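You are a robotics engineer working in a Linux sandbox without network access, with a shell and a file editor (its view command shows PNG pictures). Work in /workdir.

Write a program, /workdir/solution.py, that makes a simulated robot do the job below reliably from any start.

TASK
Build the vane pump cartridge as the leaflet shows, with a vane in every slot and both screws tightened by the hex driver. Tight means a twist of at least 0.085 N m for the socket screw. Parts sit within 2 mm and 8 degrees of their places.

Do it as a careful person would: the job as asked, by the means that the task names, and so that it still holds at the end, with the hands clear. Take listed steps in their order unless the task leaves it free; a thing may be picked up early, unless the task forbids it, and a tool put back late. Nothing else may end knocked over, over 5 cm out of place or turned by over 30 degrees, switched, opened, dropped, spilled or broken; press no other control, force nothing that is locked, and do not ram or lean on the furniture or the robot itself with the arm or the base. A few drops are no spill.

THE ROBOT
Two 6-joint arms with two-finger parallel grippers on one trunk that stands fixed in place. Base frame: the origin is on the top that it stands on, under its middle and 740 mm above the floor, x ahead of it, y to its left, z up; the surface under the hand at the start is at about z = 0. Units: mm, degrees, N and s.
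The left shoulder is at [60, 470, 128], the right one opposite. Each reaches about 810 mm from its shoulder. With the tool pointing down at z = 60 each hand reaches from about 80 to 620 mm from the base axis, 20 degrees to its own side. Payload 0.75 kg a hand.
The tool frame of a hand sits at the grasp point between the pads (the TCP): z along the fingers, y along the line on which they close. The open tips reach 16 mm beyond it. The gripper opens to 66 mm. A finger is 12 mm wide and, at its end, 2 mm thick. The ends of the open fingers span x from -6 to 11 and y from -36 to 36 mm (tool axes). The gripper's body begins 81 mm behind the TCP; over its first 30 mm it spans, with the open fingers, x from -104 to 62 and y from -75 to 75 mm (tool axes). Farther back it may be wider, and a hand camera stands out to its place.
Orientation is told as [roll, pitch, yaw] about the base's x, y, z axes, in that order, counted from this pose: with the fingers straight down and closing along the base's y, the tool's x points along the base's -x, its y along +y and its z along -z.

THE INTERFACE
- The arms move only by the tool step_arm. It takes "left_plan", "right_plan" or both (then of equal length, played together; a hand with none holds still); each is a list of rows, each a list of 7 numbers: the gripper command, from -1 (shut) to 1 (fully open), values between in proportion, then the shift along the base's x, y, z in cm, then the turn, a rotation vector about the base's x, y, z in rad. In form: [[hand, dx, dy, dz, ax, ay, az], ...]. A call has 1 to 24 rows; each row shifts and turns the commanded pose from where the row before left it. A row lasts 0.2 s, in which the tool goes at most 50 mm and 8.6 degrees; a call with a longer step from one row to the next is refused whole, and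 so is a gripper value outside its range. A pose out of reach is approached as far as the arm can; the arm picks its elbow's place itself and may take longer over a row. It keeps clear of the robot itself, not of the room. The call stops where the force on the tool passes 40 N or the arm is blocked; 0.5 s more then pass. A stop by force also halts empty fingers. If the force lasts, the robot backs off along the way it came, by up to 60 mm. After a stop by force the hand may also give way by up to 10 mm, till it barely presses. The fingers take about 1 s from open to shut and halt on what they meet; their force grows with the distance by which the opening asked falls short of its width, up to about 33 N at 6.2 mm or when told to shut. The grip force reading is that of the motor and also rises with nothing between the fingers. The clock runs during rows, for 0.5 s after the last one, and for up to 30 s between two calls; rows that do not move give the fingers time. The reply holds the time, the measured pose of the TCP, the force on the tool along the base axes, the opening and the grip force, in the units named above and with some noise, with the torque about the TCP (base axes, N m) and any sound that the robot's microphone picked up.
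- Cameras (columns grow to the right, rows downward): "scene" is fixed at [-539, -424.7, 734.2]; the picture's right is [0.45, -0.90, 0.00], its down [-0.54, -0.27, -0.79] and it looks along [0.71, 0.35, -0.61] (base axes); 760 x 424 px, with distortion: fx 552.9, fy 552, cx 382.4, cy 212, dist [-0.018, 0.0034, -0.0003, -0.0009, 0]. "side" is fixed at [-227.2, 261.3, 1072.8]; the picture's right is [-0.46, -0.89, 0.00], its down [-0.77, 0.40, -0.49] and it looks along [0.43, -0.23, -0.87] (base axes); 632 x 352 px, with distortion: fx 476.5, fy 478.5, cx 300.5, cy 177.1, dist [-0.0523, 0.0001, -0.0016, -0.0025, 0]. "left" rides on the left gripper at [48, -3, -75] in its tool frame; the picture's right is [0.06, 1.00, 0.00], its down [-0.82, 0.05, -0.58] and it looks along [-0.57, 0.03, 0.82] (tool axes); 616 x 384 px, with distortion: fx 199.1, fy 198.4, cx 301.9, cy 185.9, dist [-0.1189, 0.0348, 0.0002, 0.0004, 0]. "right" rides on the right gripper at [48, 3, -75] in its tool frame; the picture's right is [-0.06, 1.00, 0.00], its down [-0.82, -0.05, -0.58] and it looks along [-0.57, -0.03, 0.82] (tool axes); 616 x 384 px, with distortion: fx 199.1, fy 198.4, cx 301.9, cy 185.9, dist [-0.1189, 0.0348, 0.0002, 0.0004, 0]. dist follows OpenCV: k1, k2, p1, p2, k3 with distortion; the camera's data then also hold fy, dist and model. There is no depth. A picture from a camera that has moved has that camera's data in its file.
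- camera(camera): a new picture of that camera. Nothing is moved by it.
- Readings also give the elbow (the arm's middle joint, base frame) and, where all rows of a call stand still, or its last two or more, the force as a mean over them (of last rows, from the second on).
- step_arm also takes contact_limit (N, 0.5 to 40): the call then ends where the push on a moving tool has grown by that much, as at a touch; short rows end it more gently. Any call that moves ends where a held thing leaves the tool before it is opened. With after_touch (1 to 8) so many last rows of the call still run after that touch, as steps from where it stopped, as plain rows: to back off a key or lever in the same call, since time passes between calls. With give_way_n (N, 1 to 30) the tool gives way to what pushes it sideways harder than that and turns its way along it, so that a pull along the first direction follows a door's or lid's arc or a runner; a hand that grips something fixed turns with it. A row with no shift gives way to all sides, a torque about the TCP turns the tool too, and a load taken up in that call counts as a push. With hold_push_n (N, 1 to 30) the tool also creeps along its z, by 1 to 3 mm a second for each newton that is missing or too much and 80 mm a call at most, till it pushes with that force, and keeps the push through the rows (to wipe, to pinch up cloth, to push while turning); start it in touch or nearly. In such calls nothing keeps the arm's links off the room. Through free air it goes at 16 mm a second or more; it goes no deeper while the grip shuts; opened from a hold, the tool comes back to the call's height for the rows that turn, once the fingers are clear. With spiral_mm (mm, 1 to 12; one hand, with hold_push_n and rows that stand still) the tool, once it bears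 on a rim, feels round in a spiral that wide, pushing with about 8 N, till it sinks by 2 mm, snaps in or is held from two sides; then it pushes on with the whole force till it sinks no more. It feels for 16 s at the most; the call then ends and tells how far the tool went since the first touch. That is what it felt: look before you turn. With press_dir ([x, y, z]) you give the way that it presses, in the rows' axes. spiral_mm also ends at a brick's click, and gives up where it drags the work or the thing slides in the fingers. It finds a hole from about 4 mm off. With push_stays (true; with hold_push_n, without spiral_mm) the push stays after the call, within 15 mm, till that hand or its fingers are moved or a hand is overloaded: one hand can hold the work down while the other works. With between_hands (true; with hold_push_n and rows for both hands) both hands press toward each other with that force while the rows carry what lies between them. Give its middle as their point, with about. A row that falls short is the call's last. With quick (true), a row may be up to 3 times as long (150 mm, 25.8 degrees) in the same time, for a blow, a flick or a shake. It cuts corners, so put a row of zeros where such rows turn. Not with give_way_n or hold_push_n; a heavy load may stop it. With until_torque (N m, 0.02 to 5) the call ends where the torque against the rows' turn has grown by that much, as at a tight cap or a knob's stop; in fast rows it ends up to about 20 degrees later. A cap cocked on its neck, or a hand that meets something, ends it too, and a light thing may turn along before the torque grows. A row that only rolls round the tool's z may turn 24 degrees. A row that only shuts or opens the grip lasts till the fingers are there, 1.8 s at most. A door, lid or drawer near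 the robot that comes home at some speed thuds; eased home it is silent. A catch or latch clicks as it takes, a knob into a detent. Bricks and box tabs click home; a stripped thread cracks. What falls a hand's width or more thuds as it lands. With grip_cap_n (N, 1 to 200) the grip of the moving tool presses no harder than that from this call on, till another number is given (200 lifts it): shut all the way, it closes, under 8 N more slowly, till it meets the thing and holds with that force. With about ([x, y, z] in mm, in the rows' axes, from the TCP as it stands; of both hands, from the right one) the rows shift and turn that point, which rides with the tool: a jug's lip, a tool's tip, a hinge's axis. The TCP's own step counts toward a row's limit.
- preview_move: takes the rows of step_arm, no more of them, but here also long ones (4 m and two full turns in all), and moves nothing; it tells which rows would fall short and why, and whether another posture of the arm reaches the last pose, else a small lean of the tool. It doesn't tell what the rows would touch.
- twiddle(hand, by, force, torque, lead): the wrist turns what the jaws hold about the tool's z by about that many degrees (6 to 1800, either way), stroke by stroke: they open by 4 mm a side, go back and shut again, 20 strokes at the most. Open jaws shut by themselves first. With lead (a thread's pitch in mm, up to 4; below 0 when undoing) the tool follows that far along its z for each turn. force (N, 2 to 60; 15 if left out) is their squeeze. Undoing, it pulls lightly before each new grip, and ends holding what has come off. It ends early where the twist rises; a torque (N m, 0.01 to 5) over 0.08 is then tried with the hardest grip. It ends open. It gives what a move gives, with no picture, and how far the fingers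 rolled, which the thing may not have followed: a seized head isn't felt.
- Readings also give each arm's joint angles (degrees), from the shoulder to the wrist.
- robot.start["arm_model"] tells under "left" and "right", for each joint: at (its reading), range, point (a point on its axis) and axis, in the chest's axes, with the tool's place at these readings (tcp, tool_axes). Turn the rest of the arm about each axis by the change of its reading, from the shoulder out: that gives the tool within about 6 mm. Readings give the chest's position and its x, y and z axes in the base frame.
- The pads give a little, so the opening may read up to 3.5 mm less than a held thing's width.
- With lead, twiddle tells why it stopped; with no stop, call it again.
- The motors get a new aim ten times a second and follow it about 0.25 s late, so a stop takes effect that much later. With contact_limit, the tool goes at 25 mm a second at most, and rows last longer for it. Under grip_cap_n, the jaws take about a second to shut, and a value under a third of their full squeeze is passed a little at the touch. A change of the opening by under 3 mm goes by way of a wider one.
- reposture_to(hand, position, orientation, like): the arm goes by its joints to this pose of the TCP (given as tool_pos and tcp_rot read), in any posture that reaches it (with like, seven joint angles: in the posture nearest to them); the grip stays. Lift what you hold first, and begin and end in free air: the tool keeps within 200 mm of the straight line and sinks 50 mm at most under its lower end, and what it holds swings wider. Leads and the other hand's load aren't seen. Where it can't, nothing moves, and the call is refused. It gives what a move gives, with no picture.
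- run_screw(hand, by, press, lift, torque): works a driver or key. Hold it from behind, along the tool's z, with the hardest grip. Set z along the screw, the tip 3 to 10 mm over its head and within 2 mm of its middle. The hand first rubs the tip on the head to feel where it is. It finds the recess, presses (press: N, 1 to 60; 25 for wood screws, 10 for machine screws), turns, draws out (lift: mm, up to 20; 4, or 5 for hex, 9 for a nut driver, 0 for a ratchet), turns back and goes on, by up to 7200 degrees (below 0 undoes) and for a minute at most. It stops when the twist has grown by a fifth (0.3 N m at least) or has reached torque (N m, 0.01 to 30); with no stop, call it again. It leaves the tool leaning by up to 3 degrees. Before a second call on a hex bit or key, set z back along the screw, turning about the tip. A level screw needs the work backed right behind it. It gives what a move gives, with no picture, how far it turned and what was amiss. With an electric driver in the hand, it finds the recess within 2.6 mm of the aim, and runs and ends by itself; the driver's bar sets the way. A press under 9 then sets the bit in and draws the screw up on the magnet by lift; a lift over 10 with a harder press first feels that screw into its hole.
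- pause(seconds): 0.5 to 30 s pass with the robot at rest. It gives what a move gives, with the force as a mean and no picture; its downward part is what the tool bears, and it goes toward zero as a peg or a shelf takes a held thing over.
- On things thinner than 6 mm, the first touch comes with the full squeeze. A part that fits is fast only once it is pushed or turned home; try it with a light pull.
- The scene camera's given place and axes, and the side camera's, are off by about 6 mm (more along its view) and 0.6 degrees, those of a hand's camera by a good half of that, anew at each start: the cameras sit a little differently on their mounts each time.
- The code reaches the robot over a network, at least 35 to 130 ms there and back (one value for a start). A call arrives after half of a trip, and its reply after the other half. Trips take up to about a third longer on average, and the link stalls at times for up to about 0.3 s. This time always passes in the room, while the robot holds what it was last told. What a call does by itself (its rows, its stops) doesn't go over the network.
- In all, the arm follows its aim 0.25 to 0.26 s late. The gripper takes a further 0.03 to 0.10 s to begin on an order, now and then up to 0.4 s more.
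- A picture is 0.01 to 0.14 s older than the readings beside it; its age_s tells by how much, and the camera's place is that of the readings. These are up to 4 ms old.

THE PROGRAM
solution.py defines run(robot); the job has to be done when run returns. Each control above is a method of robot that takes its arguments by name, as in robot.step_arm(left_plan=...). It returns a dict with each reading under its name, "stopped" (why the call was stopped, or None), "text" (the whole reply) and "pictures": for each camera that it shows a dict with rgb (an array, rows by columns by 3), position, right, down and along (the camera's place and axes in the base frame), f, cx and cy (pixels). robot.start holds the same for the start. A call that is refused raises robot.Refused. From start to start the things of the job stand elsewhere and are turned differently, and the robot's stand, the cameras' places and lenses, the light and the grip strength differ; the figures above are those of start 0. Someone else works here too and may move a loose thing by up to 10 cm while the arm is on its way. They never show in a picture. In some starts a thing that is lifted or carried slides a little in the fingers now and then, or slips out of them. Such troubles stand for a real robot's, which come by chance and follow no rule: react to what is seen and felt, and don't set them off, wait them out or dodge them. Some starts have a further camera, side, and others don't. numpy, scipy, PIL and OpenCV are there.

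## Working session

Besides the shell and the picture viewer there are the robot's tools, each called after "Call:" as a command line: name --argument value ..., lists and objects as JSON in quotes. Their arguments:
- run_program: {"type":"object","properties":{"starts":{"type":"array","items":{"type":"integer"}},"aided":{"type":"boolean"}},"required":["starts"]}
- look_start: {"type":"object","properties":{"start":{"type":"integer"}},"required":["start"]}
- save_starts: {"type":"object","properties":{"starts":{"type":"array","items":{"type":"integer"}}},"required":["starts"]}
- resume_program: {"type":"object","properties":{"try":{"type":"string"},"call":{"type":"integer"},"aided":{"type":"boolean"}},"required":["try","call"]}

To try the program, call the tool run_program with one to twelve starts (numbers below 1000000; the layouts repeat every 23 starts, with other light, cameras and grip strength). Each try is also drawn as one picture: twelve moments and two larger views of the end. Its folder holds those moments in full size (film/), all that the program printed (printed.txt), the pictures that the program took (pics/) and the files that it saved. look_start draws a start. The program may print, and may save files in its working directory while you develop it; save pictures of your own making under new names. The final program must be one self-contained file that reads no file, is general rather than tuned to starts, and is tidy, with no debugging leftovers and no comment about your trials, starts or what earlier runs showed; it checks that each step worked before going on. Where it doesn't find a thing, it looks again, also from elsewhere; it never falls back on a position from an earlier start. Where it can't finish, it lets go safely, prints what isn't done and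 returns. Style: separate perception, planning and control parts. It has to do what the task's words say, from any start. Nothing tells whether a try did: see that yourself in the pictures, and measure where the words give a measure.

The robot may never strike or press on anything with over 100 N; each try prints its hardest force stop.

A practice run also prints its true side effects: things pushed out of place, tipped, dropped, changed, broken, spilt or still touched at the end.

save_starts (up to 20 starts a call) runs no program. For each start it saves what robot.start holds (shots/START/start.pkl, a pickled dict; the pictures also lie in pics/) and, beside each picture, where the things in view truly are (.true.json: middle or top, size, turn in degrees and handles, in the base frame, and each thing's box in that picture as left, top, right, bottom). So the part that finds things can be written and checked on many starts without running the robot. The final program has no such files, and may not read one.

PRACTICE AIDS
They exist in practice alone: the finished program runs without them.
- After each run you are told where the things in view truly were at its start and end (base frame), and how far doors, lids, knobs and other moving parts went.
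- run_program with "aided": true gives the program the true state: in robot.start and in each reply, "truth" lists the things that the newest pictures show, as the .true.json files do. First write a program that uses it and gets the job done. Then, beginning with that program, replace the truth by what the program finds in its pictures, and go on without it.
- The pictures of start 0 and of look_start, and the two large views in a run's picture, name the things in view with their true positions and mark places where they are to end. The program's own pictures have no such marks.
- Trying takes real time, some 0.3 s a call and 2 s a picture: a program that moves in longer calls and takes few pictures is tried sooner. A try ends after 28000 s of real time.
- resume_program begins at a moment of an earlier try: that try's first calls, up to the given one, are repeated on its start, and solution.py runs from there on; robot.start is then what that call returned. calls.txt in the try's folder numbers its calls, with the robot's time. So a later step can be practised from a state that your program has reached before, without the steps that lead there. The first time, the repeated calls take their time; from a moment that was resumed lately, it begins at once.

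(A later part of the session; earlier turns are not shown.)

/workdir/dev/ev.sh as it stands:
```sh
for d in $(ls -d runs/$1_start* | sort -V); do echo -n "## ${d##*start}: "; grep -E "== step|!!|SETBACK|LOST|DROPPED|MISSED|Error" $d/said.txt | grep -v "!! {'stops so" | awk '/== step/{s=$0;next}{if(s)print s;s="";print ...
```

Call:
run_program --starts '[27,39,43,49,57,58,59,61,65,66,67,68]' --aided true

```text
start 27: the program ran to its end; ended at 902 s after 591 calls; force stops 0; side effects: none; picture: runs/035_start27/film.png
truly, at the start (base frame, mm): port plate middle [116.0, 28.0, 16.0], turned -19.0 degrees; cam ring middle [270.0, 189.0, 10.0], turned -176.0 degrees; slotted rotor middle [120.0, 275.0, 10.0], turned -79.0 degrees; top plate middle [-5.0, 235.0, 12.0], turned -87.0 degrees; vane middle [5.0, -159.0, 14.0], turned 23.0 degrees; vane middle [18.0, -191.0, 14.0], turned 23.0 degrees; vane middle [31.0, -222.0, 14.0], turned 23.0 degrees; vane middle [44.0, -253.0, 14.0], turned 23.0 degrees; vane middle [57.0, -285.0, 14.0], turned 23.0 degrees; vane middle [43.0, -143.0, 14.0], turned 23.0 degrees; vane middle [56.0, -175.0, 14.0], turned 23.0 degrees; vane middle [70.0, -206.0, 14.0], turned 23.0 degrees; vane middle [83.0, -237.0, 14.0], turned 23.0 degrees; vane middle [96.0, -269.0, 14.0], turned 23.0 degrees; locating pin middle [187.0, -86.0, 24.0], turned -83.0 degrees; locating pin middle [192.0, -123.0, 24.0], turned -83.0 degrees
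truly, at the end (base frame, mm): port plate middle [117.0, 31.0, 16.0], turned 53.0 degrees; cam ring middle [118.0, 31.0, 24.0], turned -127.0 degrees; slotted rotor middle [117.0, 31.0, 24.0], turned -93.0 degrees; top plate middle [119.0, 31.0, 46.0], turned -127.0 degrees; locating pin middle [113.0, 65.0, 24.0], turned -8.0 degrees; locating pin middle [123.0, -3.0, 24.0], turned 143.0 degrees; socket screw middle [51.0, 52.0, 4.0], turned 74.0 degrees; socket screw middle [201.0, -200.0, 25.0], turned -83.0 degrees; screw block middle [198.0, -171.0, 17.0], turned -83.0 degrees; vane block middle [62.0, -215.0, 5.0], turned -66.0 degrees; hex driver middle [208.0, -256.0, 71.0], turned -83.0 degrees; leaflet middle [445.0, 155.0, 133.0], turned -88.0 degrees
FAILED 18 fit screw 1 of 2 591 Trouble('a screw is not in its seat')
real 1043 cpu 76

start 39: the program ran to its end; ended at 1520 s after 979 calls; force stops 0; side effects: none; picture: runs/035_start39/film.png
truly, at the start (base frame, mm): port plate middle [128.0, 36.0, 16.0], turned -112.0 degrees; cam ring middle [3.0, 134.0, 10.0], turned 113.0 degrees; slotted rotor middle [-89.0, 301.0, 10.0], turned -72.0 degrees; top plate middle [8.0, 315.0, 12.0], turned 177.0 degrees; vane middle [6.0, -99.0, 14.0], turned -3.0 degrees; vane middle [5.0, -133.0, 14.0], turned -3.0 degrees; vane middle [3.0, -167.0, 14.0], turned -3.0 degrees; vane middle [1.0, -201.0, 14.0], turned -3.0 degrees; vane middle [0.0, -235.0, 14.0], turned -3.0 degrees; vane middle [48.0, -101.0, 14.0], turned -3.0 degrees; vane middle [47.0, -135.0, 14.0], turned -3.0 degrees; vane middle [45.0, -169.0, 14.0], turned -3.0 degrees; vane middle [43.0, -203.0, 14.0], turned -3.0 degrees; vane middle [42.0, -237.0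, 14.0], turned -3.0 degrees; locating pin middle [135.0, -103.0, 24.0], turned -56.0 degrees; locating pin middle [156.0, -134.0, 24.0], turned -56.0 degrees
truly, at the end (base frame, mm): port plate middle [130.0, 25.0, 16.0], turned -129.0 degrees; cam ring middle [131.0, 25.0, 24.0], turned 51.0 degrees; slotted rotor middle [130.0, 25.0, 24.0], turned -94.0 degrees; top plate middle [130.0, 25.0, 46.0], turned -129.0 degrees; locating pin middle [127.0, 59.0, 24.0], turned 29.0 degrees; locating pin middle [134.0, -9.0, 24.0], turned 131.0 degrees; socket screw middle [97.0, 30.0, 29.0], turned 164.0 degrees; socket screw middle [164.0, 20.0, 29.0], turned -36.0 degrees; hex driver middle [230.0, -244.0, 71.0], turned 34.0 degrees; lid middle [500.0, -400.0, 153.0], turned -85.0 degrees; penetrating oil can middle [500.0, -400.0, 81.0], turned -85.0 degrees; leaflet middle [430.0, 185.0, 133.0], turned -106.0 degrees; screw block middle [181.0, -175.0, 17.0], turned -56.0 degrees; vane block middle [26.0, -195.0, 5.0], turned -95.0 degrees
done 979 1519.9
real 1940 cpu 87

start 43: the program ran to its end; ended at 1579 s after 1093 calls; force stops 0; side effects: none; picture: runs/035_start43/film.png
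truly, at the start (base frame, mm): port plate middle [129.0, 44.0, 16.0], turned 119.0 degrees; cam ring middle [138.0, 247.0, 10.0], turned 177.0 degrees; slotted rotor middle [125.0, 343.0, 10.0], turned 119.0 degrees; top plate middle [249.0, 8.0, 12.0], turned 8.0 degrees; vane middle [10.0, -166.0, 14.0], turned -8.0 degrees; vane middle [5.0, -200.0, 14.0], turned -8.0 degrees; vane middle [1.0, -234.0, 14.0], turned -8.0 degrees; vane middle [-4.0, -267.0, 14.0], turned -8.0 degrees; vane middle [-8.0, -301.0, 14.0], turned -8.0 degrees; vane middle [51.0, -172.0, 14.0], turned -8.0 degrees; vane middle [47.0, -205.0, 14.0], turned -8.0 degrees; vane middle [42.0, -239.0, 14.0], turned -8.0 degrees; vane middle [38.0, -273.0, 14.0], turned -8.0 degrees; vane middle [33.0, -307.0, 14.0], turned -8.0 degrees; locating pin middle [200.0, -98.0, 24.0], turned -105.0 degrees; locating pin middle [191.0, -135.0, 24.0], turned -105.0 degrees
truly, at the end (base frame, mm): port plate middle [128.0, 24.0, 16.0], turned 49.0 degrees; cam ring middle [128.0, 24.0, 24.0], turned -131.0 degrees; slotted rotor middle [127.0, 24.0, 24.0], turned -95.0 degrees; top plate middle [127.0, 24.0, 46.0], turned 49.0 degrees; locating pin middle [125.0, 58.0, 24.0], turned -9.0 degrees; locating pin middle [130.0, -10.0, 24.0], turned 113.0 degrees; socket screw middle [94.0, 30.0, 29.0], turned 169.0 degrees; socket screw middle [161.0, 18.0, 29.0], turned -59.0 degrees; hex driver middle [157.0, -264.0, 71.0], turned -45.0 degrees; lid middle [550.0, -550.0, 153.0], turned -85.0 degrees; screw block middle [178.0, -182.0, 17.0], turned -105.0 degrees; penetrating oil can middle [550.0, -550.0, 81.0], turned -85.0 degrees; vane block middle [26.0, -215.0, 5.0], turned -97.0 degrees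; leaflet middle [450.0, -79.0, 133.0], turned -93.0 degrees
done 1093 1578.6
real 2038 cpu 93

start 49: the program ran to its end; ended at 1558 s after 1009 calls; force stops 0; side effects: none; picture: runs/035_start49/film.png
truly, at the start (base frame, mm): port plate middle [153.0, 18.0, 16.0], turned -175.0 degrees; cam ring middle [210.0, -319.0, 10.0], turned -101.0 degrees; slotted rotor middle [126.0, -149.0, 10.0], turned 80.0 degrees; top plate middle [64.0, -310.0, 12.0], turned 56.0 degrees; vane middle [211.0, 203.0, 14.0], turned -168.0 degrees; vane middle [204.0, 236.0, 14.0], turned -168.0 degrees; vane middle [197.0, 270.0, 14.0], turned -168.0 degrees; vane middle [190.0, 303.0, 14.0], turned -168.0 degrees; vane middle [183.0, 336.0, 14.0], turned -168.0 degrees; vane middle [170.0, 194.0, 14.0], turned -168.0 degrees; vane middle [163.0, 228.0, 14.0], turned -168.0 degrees; vane middle [156.0, 261.0, 14.0], turned -168.0 degrees; vane middle [149.0, 294.0, 14.0], turned -168.0 degrees; vane middle [141.0, 327.0, 14.0], turned -168.0 degrees; locating pin middle [-22.0, 132.0, 24.0], turned 66.0 degrees; locating pin middle [-7.0, 166.0, 24.0], turned 66.0 degrees
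truly, at the end (base frame, mm): port plate middle [154.0, 20.0, 16.0], turned -177.0 degrees; cam ring middle [154.0, 20.0, 24.0], turned -177.0 degrees; top plate middle [155.0, 20.0, 46.0], turned 3.0 degrees; socket screw middle [136.0, 48.0, 29.0], turned -95.0 degrees; socket screw middle [173.0, -9.0, 29.0], turned -85.0 degrees; hex driver middle [49.0, 289.0, 71.0], turned 66.0 degrees; vane block middle [174.0, 270.0, 5.0], turned 103.0 degrees; screw block middle [14.0, 211.0, 17.0], turned 65.0 degrees
done 1009 1557.6
real 1886 cpu 85

start 57: the program ran to its end; ended at 1470 s after 1004 calls; force stops 0; side effects: none; picture: runs/035_start57/film.png
truly, at the start (base frame, mm): port plate middle [231.0, -75.0, 16.0], turned 120.0 degrees; cam ring middle [49.0, -142.0, 10.0], turned -86.0 degrees; slotted rotor middle [310.0, -232.0, 10.0], turned -106.0 degrees; top plate middle [132.0, -279.0, 12.0], turned -62.0 degrees; vane middle [282.0, 142.0, 14.0], turned -167.0 degrees; vane middle [274.0, 175.0, 14.0], turned -167.0 degrees; vane middle [267.0, 209.0, 14.0], turned -167.0 degrees; vane middle [259.0, 242.0, 14.0], turned -167.0 degrees; vane middle [252.0, 275.0, 14.0], turned -167.0 degrees; vane middle [241.0, 133.0, 14.0], turned -167.0 degrees; vane middle [234.0, 166.0, 14.0], turned -167.0 degrees; vane middle [226.0, 199.0, 14.0], turned -167.0 degrees; vane middle [218.0, 232.0, 14.0], turned -167.0 degrees; vane middle [211.0, 265.0, 14.0], turned -167.0 degrees; locating pin middle [100.0, 87.0, 24.0], turned 124.0 degrees; locating pin middle [78.0, 119.0, 24.0], turned 124.0 degrees
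truly, at the end (base frame, mm): port plate middle [207.0, -4.0, 16.0], turned 76.0 degrees; cam ring middle [207.0, -5.0, 24.0], turned -104.0 degrees; slotted rotor middle [207.0, -4.0, 24.0], turned -101.0 degrees; top plate middle [207.0, -4.0, 46.0], turned -104.0 degrees; vane middle [199.0, 12.0, 24.0], turned -66.0 degrees; vane middle [191.0, 5.0, 24.0], turned -30.0 degrees; vane middle [203.0, -23.0, 24.0], turned -101.0 degrees; locating pin middle [189.0, 25.0, 24.0], turned -163.0 degrees; locating pin middle [224.0, -33.0, 24.0], turned 118.0 degrees; socket screw middle [174.0, -14.0, 29.0], turned -27.0 degrees; socket screw middle [239.0, 5.0, 29.0], turned 0.0 degrees; vane block middle [241.0, 214.0, 5.0], turned 103.0 degrees; hex driver middle [2.0, 230.0, 71.0], turned 154.0 degrees; screw block middle [51.0, 160.0, 17.0], turned 125.0 degrees
done 1004 1470.2
real 1839 cpu 88

start 58: the program ran to its end; ended at 1476 s after 968 calls; force stops 0; side effects: none; picture: runs/035_start58/film.png
truly, at the start (base frame, mm): port plate middle [15.0, 136.0, 16.0], turned 75.0 degrees; cam ring middle [215.0, -227.0, 10.0], turned -101.0 degrees; slotted rotor middle [151.0, 66.0, 10.0], turned 110.0 degrees; top plate middle [144.0, -39.0, 12.0], turned -10.0 degrees; vane middle [279.0, 137.0, 14.0], turned 171.0 degrees; vane middle [284.0, 171.0, 14.0], turned 171.0 degrees; vane middle [290.0, 204.0, 14.0], turned 171.0 degrees; vane middle [295.0, 238.0, 14.0], turned 171.0 degrees; vane middle [300.0, 271.0, 14.0], turned 171.0 degrees; vane middle [238.0, 144.0, 14.0], turned 171.0 degrees; vane middle [243.0, 177.0, 14.0], turned 171.0 degrees; vane middle [248.0, 211.0, 14.0], turned 171.0 degrees; vane middle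 [253.0, 244.0, 14.0], turned 171.0 degrees; vane middle [259.0, 278.0, 14.0], turned 171.0 degrees; locating pin middle [143.0, 148.0, 24.0], turned 92.0 degrees; locating pin middle [142.0, 186.0, 24.0], turned 92.0 degrees
truly, at the end (base frame, mm): port plate middle [235.0, 23.0, 16.0], turned 83.0 degrees; cam ring middle [235.0, 23.0, 24.0], turned -98.0 degrees; slotted rotor middle [235.0, 23.0, 24.0], turned 112.0 degrees; top plate middle [235.0, 23.0, 46.0], turned -98.0 degrees; socket screw middle [204.0, 10.0, 29.0], turned -19.0 degrees; socket screw middle [266.0, 36.0, 29.0], turned -5.0 degrees; hex driver middle [139.0, 321.0, 71.0], turned 94.0 degrees; vane block middle [252.0, 219.0, 5.0], turned 82.0 degrees; screw block middle [141.0, 235.0, 17.0], turned 91.0 degrees
done 968 1475.8
real 1914 cpu 95

start 59: the program ran to its end; ended at 1600 s after 1093 calls; force stops 0; side effects: none; picture: runs/035_start59/film.png
truly, at the start (base frame, mm): port plate middle [174.0, -95.0, 16.0], turned -46.0 degrees; cam ring middle [105.0, 97.0, 10.0], turned -90.0 degrees; slotted rotor middle [259.0, 214.0, 10.0], turned -108.0 degrees; top plate middle [265.0, 103.0, 12.0], turned -2.0 degrees; vane middle [25.0, -125.0, 14.0], turned -5.0 degrees; vane middle [22.0, -159.0, 14.0], turned -5.0 degrees; vane middle [19.0, -193.0, 14.0], turned -5.0 degrees; vane middle [16.0, -227.0, 14.0], turned -5.0 degrees; vane middle [13.0, -261.0, 14.0], turned -5.0 degrees; vane middle [67.0, -129.0, 14.0], turned -5.0 degrees; vane middle [64.0, -163.0, 14.0], turned -5.0 degrees; vane middle [61.0, -197.0, 14.0], turned -5.0 degrees; vane middle [57.0, -231.0, 14.0], turned -5.0 degrees; vane middle [54.0, -265.0, 14.0],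 turned -5.0 degrees; locating pin middle [149.0, -251.0, 24.0], turned -70.0 degrees; locating pin middle [162.0, -287.0, 24.0], turned -70.0 degrees
truly, at the end (base frame, mm): port plate middle [169.0, -57.0, 16.0], turned -134.0 degrees; cam ring middle [169.0, -57.0, 24.0], turned 47.0 degrees; slotted rotor middle [169.0, -57.0, 24.0], turned 116.0 degrees; top plate middle [170.0, -57.0, 46.0], turned 47.0 degrees; locating pin middle [168.0, -23.0, 24.0], turned 27.0 degrees; locating pin middle [171.0, -91.0, 24.0], turned 124.0 degrees; socket screw middle [136.0, -49.0, 29.0], turned -10.0 degrees; socket screw middle [202.0, -65.0, 29.0], turned -166.0 degrees; hex driver middle [208.0, -411.0, 71.0], turned -70.0 degrees; screw block middle [177.0, -331.0, 17.0], turned -69.0 degrees; vane block middle [39.0, -205.0, 5.0], turned -95.0 degrees; penetrating oil can middle [550.0, -550.0, 81.0], turned -85.0 degrees
done 1093 1600.1
real 1867 cpu 84

start 61: the program ran to its end; ended at 1520 s after 981 calls; force stops 0; side effects: none; picture: runs/035_start61/film.png
truly, at the start (base frame, mm): port plate middle [228.0, 53.0, 16.0], turned -8.0 degrees; cam ring middle [63.0, 316.0, 10.0], turned 146.0 degrees; slotted rotor middle [118.0, -26.0, 10.0], turned 123.0 degrees; top plate middle [114.0, 187.0, 12.0], turned -175.0 degrees; vane middle [20.0, -118.0, 14.0], turned -5.0 degrees; vane middle [17.0, -151.0, 14.0], turned -5.0 degrees; vane middle [14.0, -185.0, 14.0], turned -5.0 degrees; vane middle [11.0, -219.0, 14.0], turned -5.0 degrees; vane middle [8.0, -253.0, 14.0], turned -5.0 degrees; vane middle [62.0, -121.0, 14.0], turned -5.0 degrees; vane middle [59.0, -155.0, 14.0], turned -5.0 degrees; vane middle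 [56.0, -189.0, 14.0], turned -5.0 degrees; vane middle [53.0, -223.0, 14.0], turned -5.0 degrees; vane middle [50.0, -257.0, 14.0], turned -5.0 degrees; locating pin middle [155.0, -273.0, 24.0], turned -73.0 degrees; locating pin middle [165.0, -309.0, 24.0], turned -73.0 degrees
truly, at the end (base frame, mm): port plate middle [217.0, 3.0, 16.0], turned 40.0 degrees; cam ring middle [217.0, 3.0, 24.0], turned 40.0 degrees; slotted rotor middle [217.0, 3.0, 24.0], turned 113.0 degrees; top plate middle [217.0, 3.0, 46.0], turned -139.0 degrees; vane middle [231.0, 15.0, 24.0], turned 43.0 degrees; vane middle [232.0, -6.0, 24.0], turned -31.0 degrees; vane middle [235.0, 4.0, 24.0], turned 6.0 degrees; vane middle [201.0, 12.0, 24.0], turned 149.0 degrees; vane middle [209.0, 20.0, 24.0], turned 113.0 degrees; vane middle [221.0, 22.0, 24.0], turned 78.0 degrees; vane middle [199.0, 1.0, 24.0], turned 5.0 degrees; vane middle [202.0, -10.0, 24.0], turned 40.0 degrees; vane middle [213.0, -15.0, 24.0], turned -102.0 degrees; locating pin middle [220.0, 37.0, 24.0], turned 7.0 degrees; locating pin middle [214.0, -31.0, 24.0], turned 124.0 degrees; socket screw middle [185.0, 14.0, 29.0], turned -23.0 degrees
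done 981 1519.4
real 1931 cpu 84

start 65: the program ran to its end; ended at 1529 s after 985 calls; force stops 0; side effects: none; picture: runs/035_start65/film.png
truly, at the start (base frame, mm): port plate middle [216.0, 78.0, 16.0], turned -50.0 degrees; cam ring middle [28.0, 160.0, 10.0], turned -62.0 degrees; slotted rotor middle [76.0, 312.0, 10.0], turned 35.0 degrees; top plate middle [239.0, 241.0, 12.0], turned -7.0 degrees; vane middle [29.0, -160.0, 14.0], turned 28.0 degrees; vane middle [45.0, -190.0, 14.0], turned 28.0 degrees; vane middle [61.0, -220.0, 14.0], turned 28.0 degrees; vane middle [77.0, -250.0, 14.0], turned 28.0 degrees; vane middle [93.0, -280.0, 14.0], turned 28.0 degrees; vane middle [67.0, -141.0, 14.0], turned 28.0 degrees; vane middle [83.0, -171.0, 14.0], turned 28.0 degrees; vane middle [99.0, -201.0, 14.0], turned 28.0 degrees; vane middle [115.0, -231.0, 14.0], turned 28.0 degrees; vane middle [130.0, -261.0, 14.0], turned 28.0 degrees; locating pin middle [221.0, -63.0, 24.0], turned -70.0 degrees; locating pin middle [234.0, -99.0, 24.0], turned -70.0 degrees
truly, at the end (base frame, mm): port plate middle [172.0, 13.0, 16.0], turned -134.0 degrees; cam ring middle [172.0, 13.0, 24.0], turned -134.0 degrees; slotted rotor middle [173.0, 13.0, 24.0], turned 10.0 degrees; top plate middle [172.0, 13.0, 46.0], turned 45.0 degrees; locating pin middle [172.0, 47.0, 24.0], turned -16.0 degrees; locating pin middle [173.0, -21.0, 24.0], turned 123.0 degrees; socket screw middle [139.0, 21.0, 29.0], turned -13.0 degrees; socket screw middle [205.0, 4.0, 29.0], turned -31.0 degrees; hex driver middle [278.0, -224.0, 71.0], turned -10.0 degrees; lid middle [550.0, -450.0, 153.0], turned -85.0 degrees; penetrating oil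 can middle [550.0, -450.0, 81.0], turned -85.0 degrees; vane block middle [81.0, -218.0, 5.0], turned -62.0 degrees; screw block middle [249.0, -144.0, 17.0], turned -70.0 degrees
done 985 1529.2
real 1958 cpu 91

start 66: the program ran to its end; ended at 1638 s after 1119 calls; force stops 0; side effects: none; picture: runs/035_start66/film.png
truly, at the start (base frame, mm): port plate middle [129.0, 44.0, 16.0], turned 119.0 degrees; cam ring middle [138.0, 247.0, 10.0], turned 177.0 degrees; slotted rotor middle [125.0, 343.0, 10.0], turned 119.0 degrees; top plate middle [249.0, 8.0, 12.0], turned 8.0 degrees; vane middle [10.0, -166.0, 14.0], turned -8.0 degrees; vane middle [5.0, -200.0, 14.0], turned -8.0 degrees; vane middle [1.0, -234.0, 14.0], turned -8.0 degrees; vane middle [-4.0, -267.0, 14.0], turned -8.0 degrees; vane middle [-8.0, -301.0, 14.0], turned -8.0 degrees; vane middle [51.0, -172.0, 14.0], turned -8.0 degrees; vane middle [47.0, -205.0, 14.0], turned -8.0 degrees; vane middle [42.0, -239.0, 14.0], turned -8.0 degrees; vane middle [38.0, -273.0, 14.0], turned -8.0 degrees; vane middle [33.0, -307.0, 14.0], turned -8.0 degrees; locating pin middle [200.0, -98.0, 24.0], turned -105.0 degrees; locating pin middle [191.0, -135.0, 24.0], turned -105.0 degrees
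truly, at the end (base frame, mm): port plate middle [127.0, 21.0, 16.0], turned 50.0 degrees; cam ring middle [127.0, 21.0, 24.0], turned -130.0 degrees; slotted rotor middle [127.0, 20.0, 24.0], turned -98.0 degrees; top plate middle [126.0, 21.0, 46.0], turned 50.0 degrees; locating pin middle [124.0, 55.0, 24.0], turned -26.0 degrees; locating pin middle [130.0, -13.0, 24.0], turned 111.0 degrees; socket screw middle [93.0, 26.0, 29.0], turned 153.0 degrees; socket screw middle [160.0, 15.0, 29.0], turned -56.0 degrees; hex driver middle [157.0, -264.0, 71.0], turned -45.0 degrees; lid middle [550.0, -550.0, 153.0], turned -85.0 degrees; screw block middle [178.0, -182.0, 17.0], turned -105.0 degrees; penetrating oil can middle [550.0, -550.0, 81.0], turned -85.0 degrees; vane block middle [27.0, -215.0, 5.0], turned -96.0 degrees; leaflet middle [450.0, -79.0, 133.0], turned -93.0 degrees
done 1119 1638.2
real 2103 cpu 99

start 67: the program ran to its end; ended at 1403 s after 896 calls; force stops 0; side effects: none; picture: runs/035_start67/film.png
truly, at the start (base frame, mm): port plate middle [130.0, -80.0, 16.0], turned -82.0 degrees; cam ring middle [118.0, 64.0, 10.0], turned -78.0 degrees; slotted rotor middle [69.0, 167.0, 10.0], turned -122.0 degrees; top plate middle [288.0, 297.0, 12.0], turned -21.0 degrees; vane middle [-1.0, -208.0, 14.0], turned 25.0 degrees; vane middle [14.0, -239.0, 14.0], turned 25.0 degrees; vane middle [29.0, -270.0, 14.0], turned 25.0 degrees; vane middle [43.0, -300.0, 14.0], turned 25.0 degrees; vane middle [58.0, -331.0, 14.0], turned 25.0 degrees; vane middle [37.0, -190.0, 14.0], turned 25.0 degrees; vane middle [52.0, -221.0, 14.0], turned 25.0 degrees; vane middle [67.0, -252.0, 14.0], turned 25.0 degrees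; vane middle [81.0, -282.0, 14.0], turned 25.0 degrees; vane middle [96.0, -313.0, 14.0], turned 25.0 degrees; locating pin middle [220.0, -194.0, 24.0], turned -67.0 degrees; locating pin middle [235.0, -229.0, 24.0], turned -67.0 degrees
truly, at the end (base frame, mm): port plate middle [126.0, -58.0, 16.0], turned -133.0 degrees; cam ring middle [127.0, -58.0, 24.0], turned 46.0 degrees; slotted rotor middle [126.0, -58.0, 24.0], turned -64.0 degrees; top plate middle [126.0, -58.0, 46.0], turned 46.0 degrees; locating pin middle [127.0, -92.0, 24.0], turned 167.0 degrees; locating pin middle [126.0, -24.0, 24.0], turned 20.0 degrees; hex driver middle [284.0, -352.0, 71.0], turned 174.0 degrees; screw block middle [252.0, -274.0, 17.0], turned -68.0 degrees; vane block middle [50.0, -260.0, 5.0], turned -69.0 degrees; lid middle [550.0, -500.0, 153.0], turned -85.0 degrees; leaflet middle [454.0, -50.0, 133.0], turned -83.0 degrees; penetrating oil can middle [550.0, -500.0, 81.0], turned -85.0 degrees
done 896 1402.7
real 1820 cpu 87

start 68: the program ran to its end; ended at 1524 s after 982 calls; force stops 0; side effects: none; picture: runs/035_start68/film.png
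truly, at the start (base frame, mm): port plate middle [147.0, -79.0, 16.0], turned -6.0 degrees; cam ring middle [215.0, -390.0, 10.0], turned -68.0 degrees; slotted rotor middle [-33.0, -112.0, 10.0], turned 91.0 degrees; top plate middle [176.0, -210.0, 12.0], turned -100.0 degrees; vane middle [219.0, 87.0, 14.0], turned 147.0 degrees; vane middle [237.0, 115.0, 14.0], turned 147.0 degrees; vane middle [256.0, 143.0, 14.0], turned 147.0 degrees; vane middle [275.0, 172.0, 14.0], turned 147.0 degrees; vane middle [293.0, 200.0, 14.0], turned 147.0 degrees; vane middle [184.0, 110.0, 14.0], turned 147.0 degrees; vane middle [202.0, 138.0, 14.0], turned 147.0 degrees; vane middle [221.0, 166.0, 14.0], turned 147.0 degrees; vane middle [240.0, 195.0, 14.0], turned 147.0 degrees; vane middle [258.0, 223.0, 14.0], turned 147.0 degrees; locating pin middle [12.0, 113.0, 24.0], turned 68.0 degrees; locating pin middle [27.0, 148.0, 24.0], turned 68.0 degrees
truly, at the end (base frame, mm): port plate middle [128.0, -20.0, 16.0], turned -112.0 degrees; cam ring middle [128.0, -20.0, 24.0], turned 69.0 degrees; slotted rotor middle [128.0, -20.0, 24.0], turned 176.0 degrees; top plate middle [129.0, -20.0, 46.0], turned -111.0 degrees; locating pin middle [142.0, -51.0, 24.0], turned 68.0 degrees; locating pin middle [115.0, 11.0, 24.0], turned 106.0 degrees; socket screw middle [162.0, -15.0, 29.0], turned 131.0 degrees; socket screw middle [95.0, -25.0, 29.0], turned -68.0 degrees; hex driver middle [78.0, 273.0, 71.0], turned 37.0 degrees; vane block middle [219.0, 168.0, 5.0], turned 59.0 degrees; screw block middle [45.0, 194.0, 17.0], turned 67.0 degrees
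done 982 1523.7
real 1977 cpu 119
```

```bash
cd /workdir && ls src && wc -l src/* && bash dev/ev.sh 035 | head -150
```

```text
a_head.py
b_shapes.py
c_vision.py
d_belief.py
d_search.py
d_w_held.py
d_x_bench.py
e_plan.py
e_z_handling.py
f_control.py
g_job.py
z_dev.py
   225 src/a_head.py
   151 src/b_shapes.py
   243 src/c_vision.py
    93 src/d_belief.py
   114 src/d_search.py
    91 src/d_w_held.py
   153 src/d_x_bench.py
   152 src/e_plan.py
   188 src/e_z_handling.py
   207 src/f_control.py
   580 src/g_job.py
    62 src/z_dev.py
  2259 total
## 27:  [18 screw ] 493 MISSED screw True 508 MISSED screw True 516 MISSED screw True 523 MISSED screw True 539 MISSED screw True 548 MISSED screw True
## 39: 
## 43:  [11 vane ] 291 MISSED vane True 299 MISSED vane True [20 tighten screw ] 534 OOR
## 49:  [15 vane ] 419 MISSED vane True 432 MISSED vane True
## 57: 
## 58: 
## 59:  [11 vane ] 351 MISSED vane True
## 61:  [11 vane ] 279 MISSED vane True 288 MISSED vane True 298 MISSED vane True 306 MISSED vane True 314 MISSED vane True
## 65:  [21 tighten screw ] 768 SETBACK regrip
## 66:  [11 vane ] 312 MISSED vane True [20 tighten screw ] 552 OOR 558 OOR 564 OOR
## 67: 
## 68:  [6 cam ring ] 137 left 137 DROPPED ('cam ring' 145 LOST cam ring
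```

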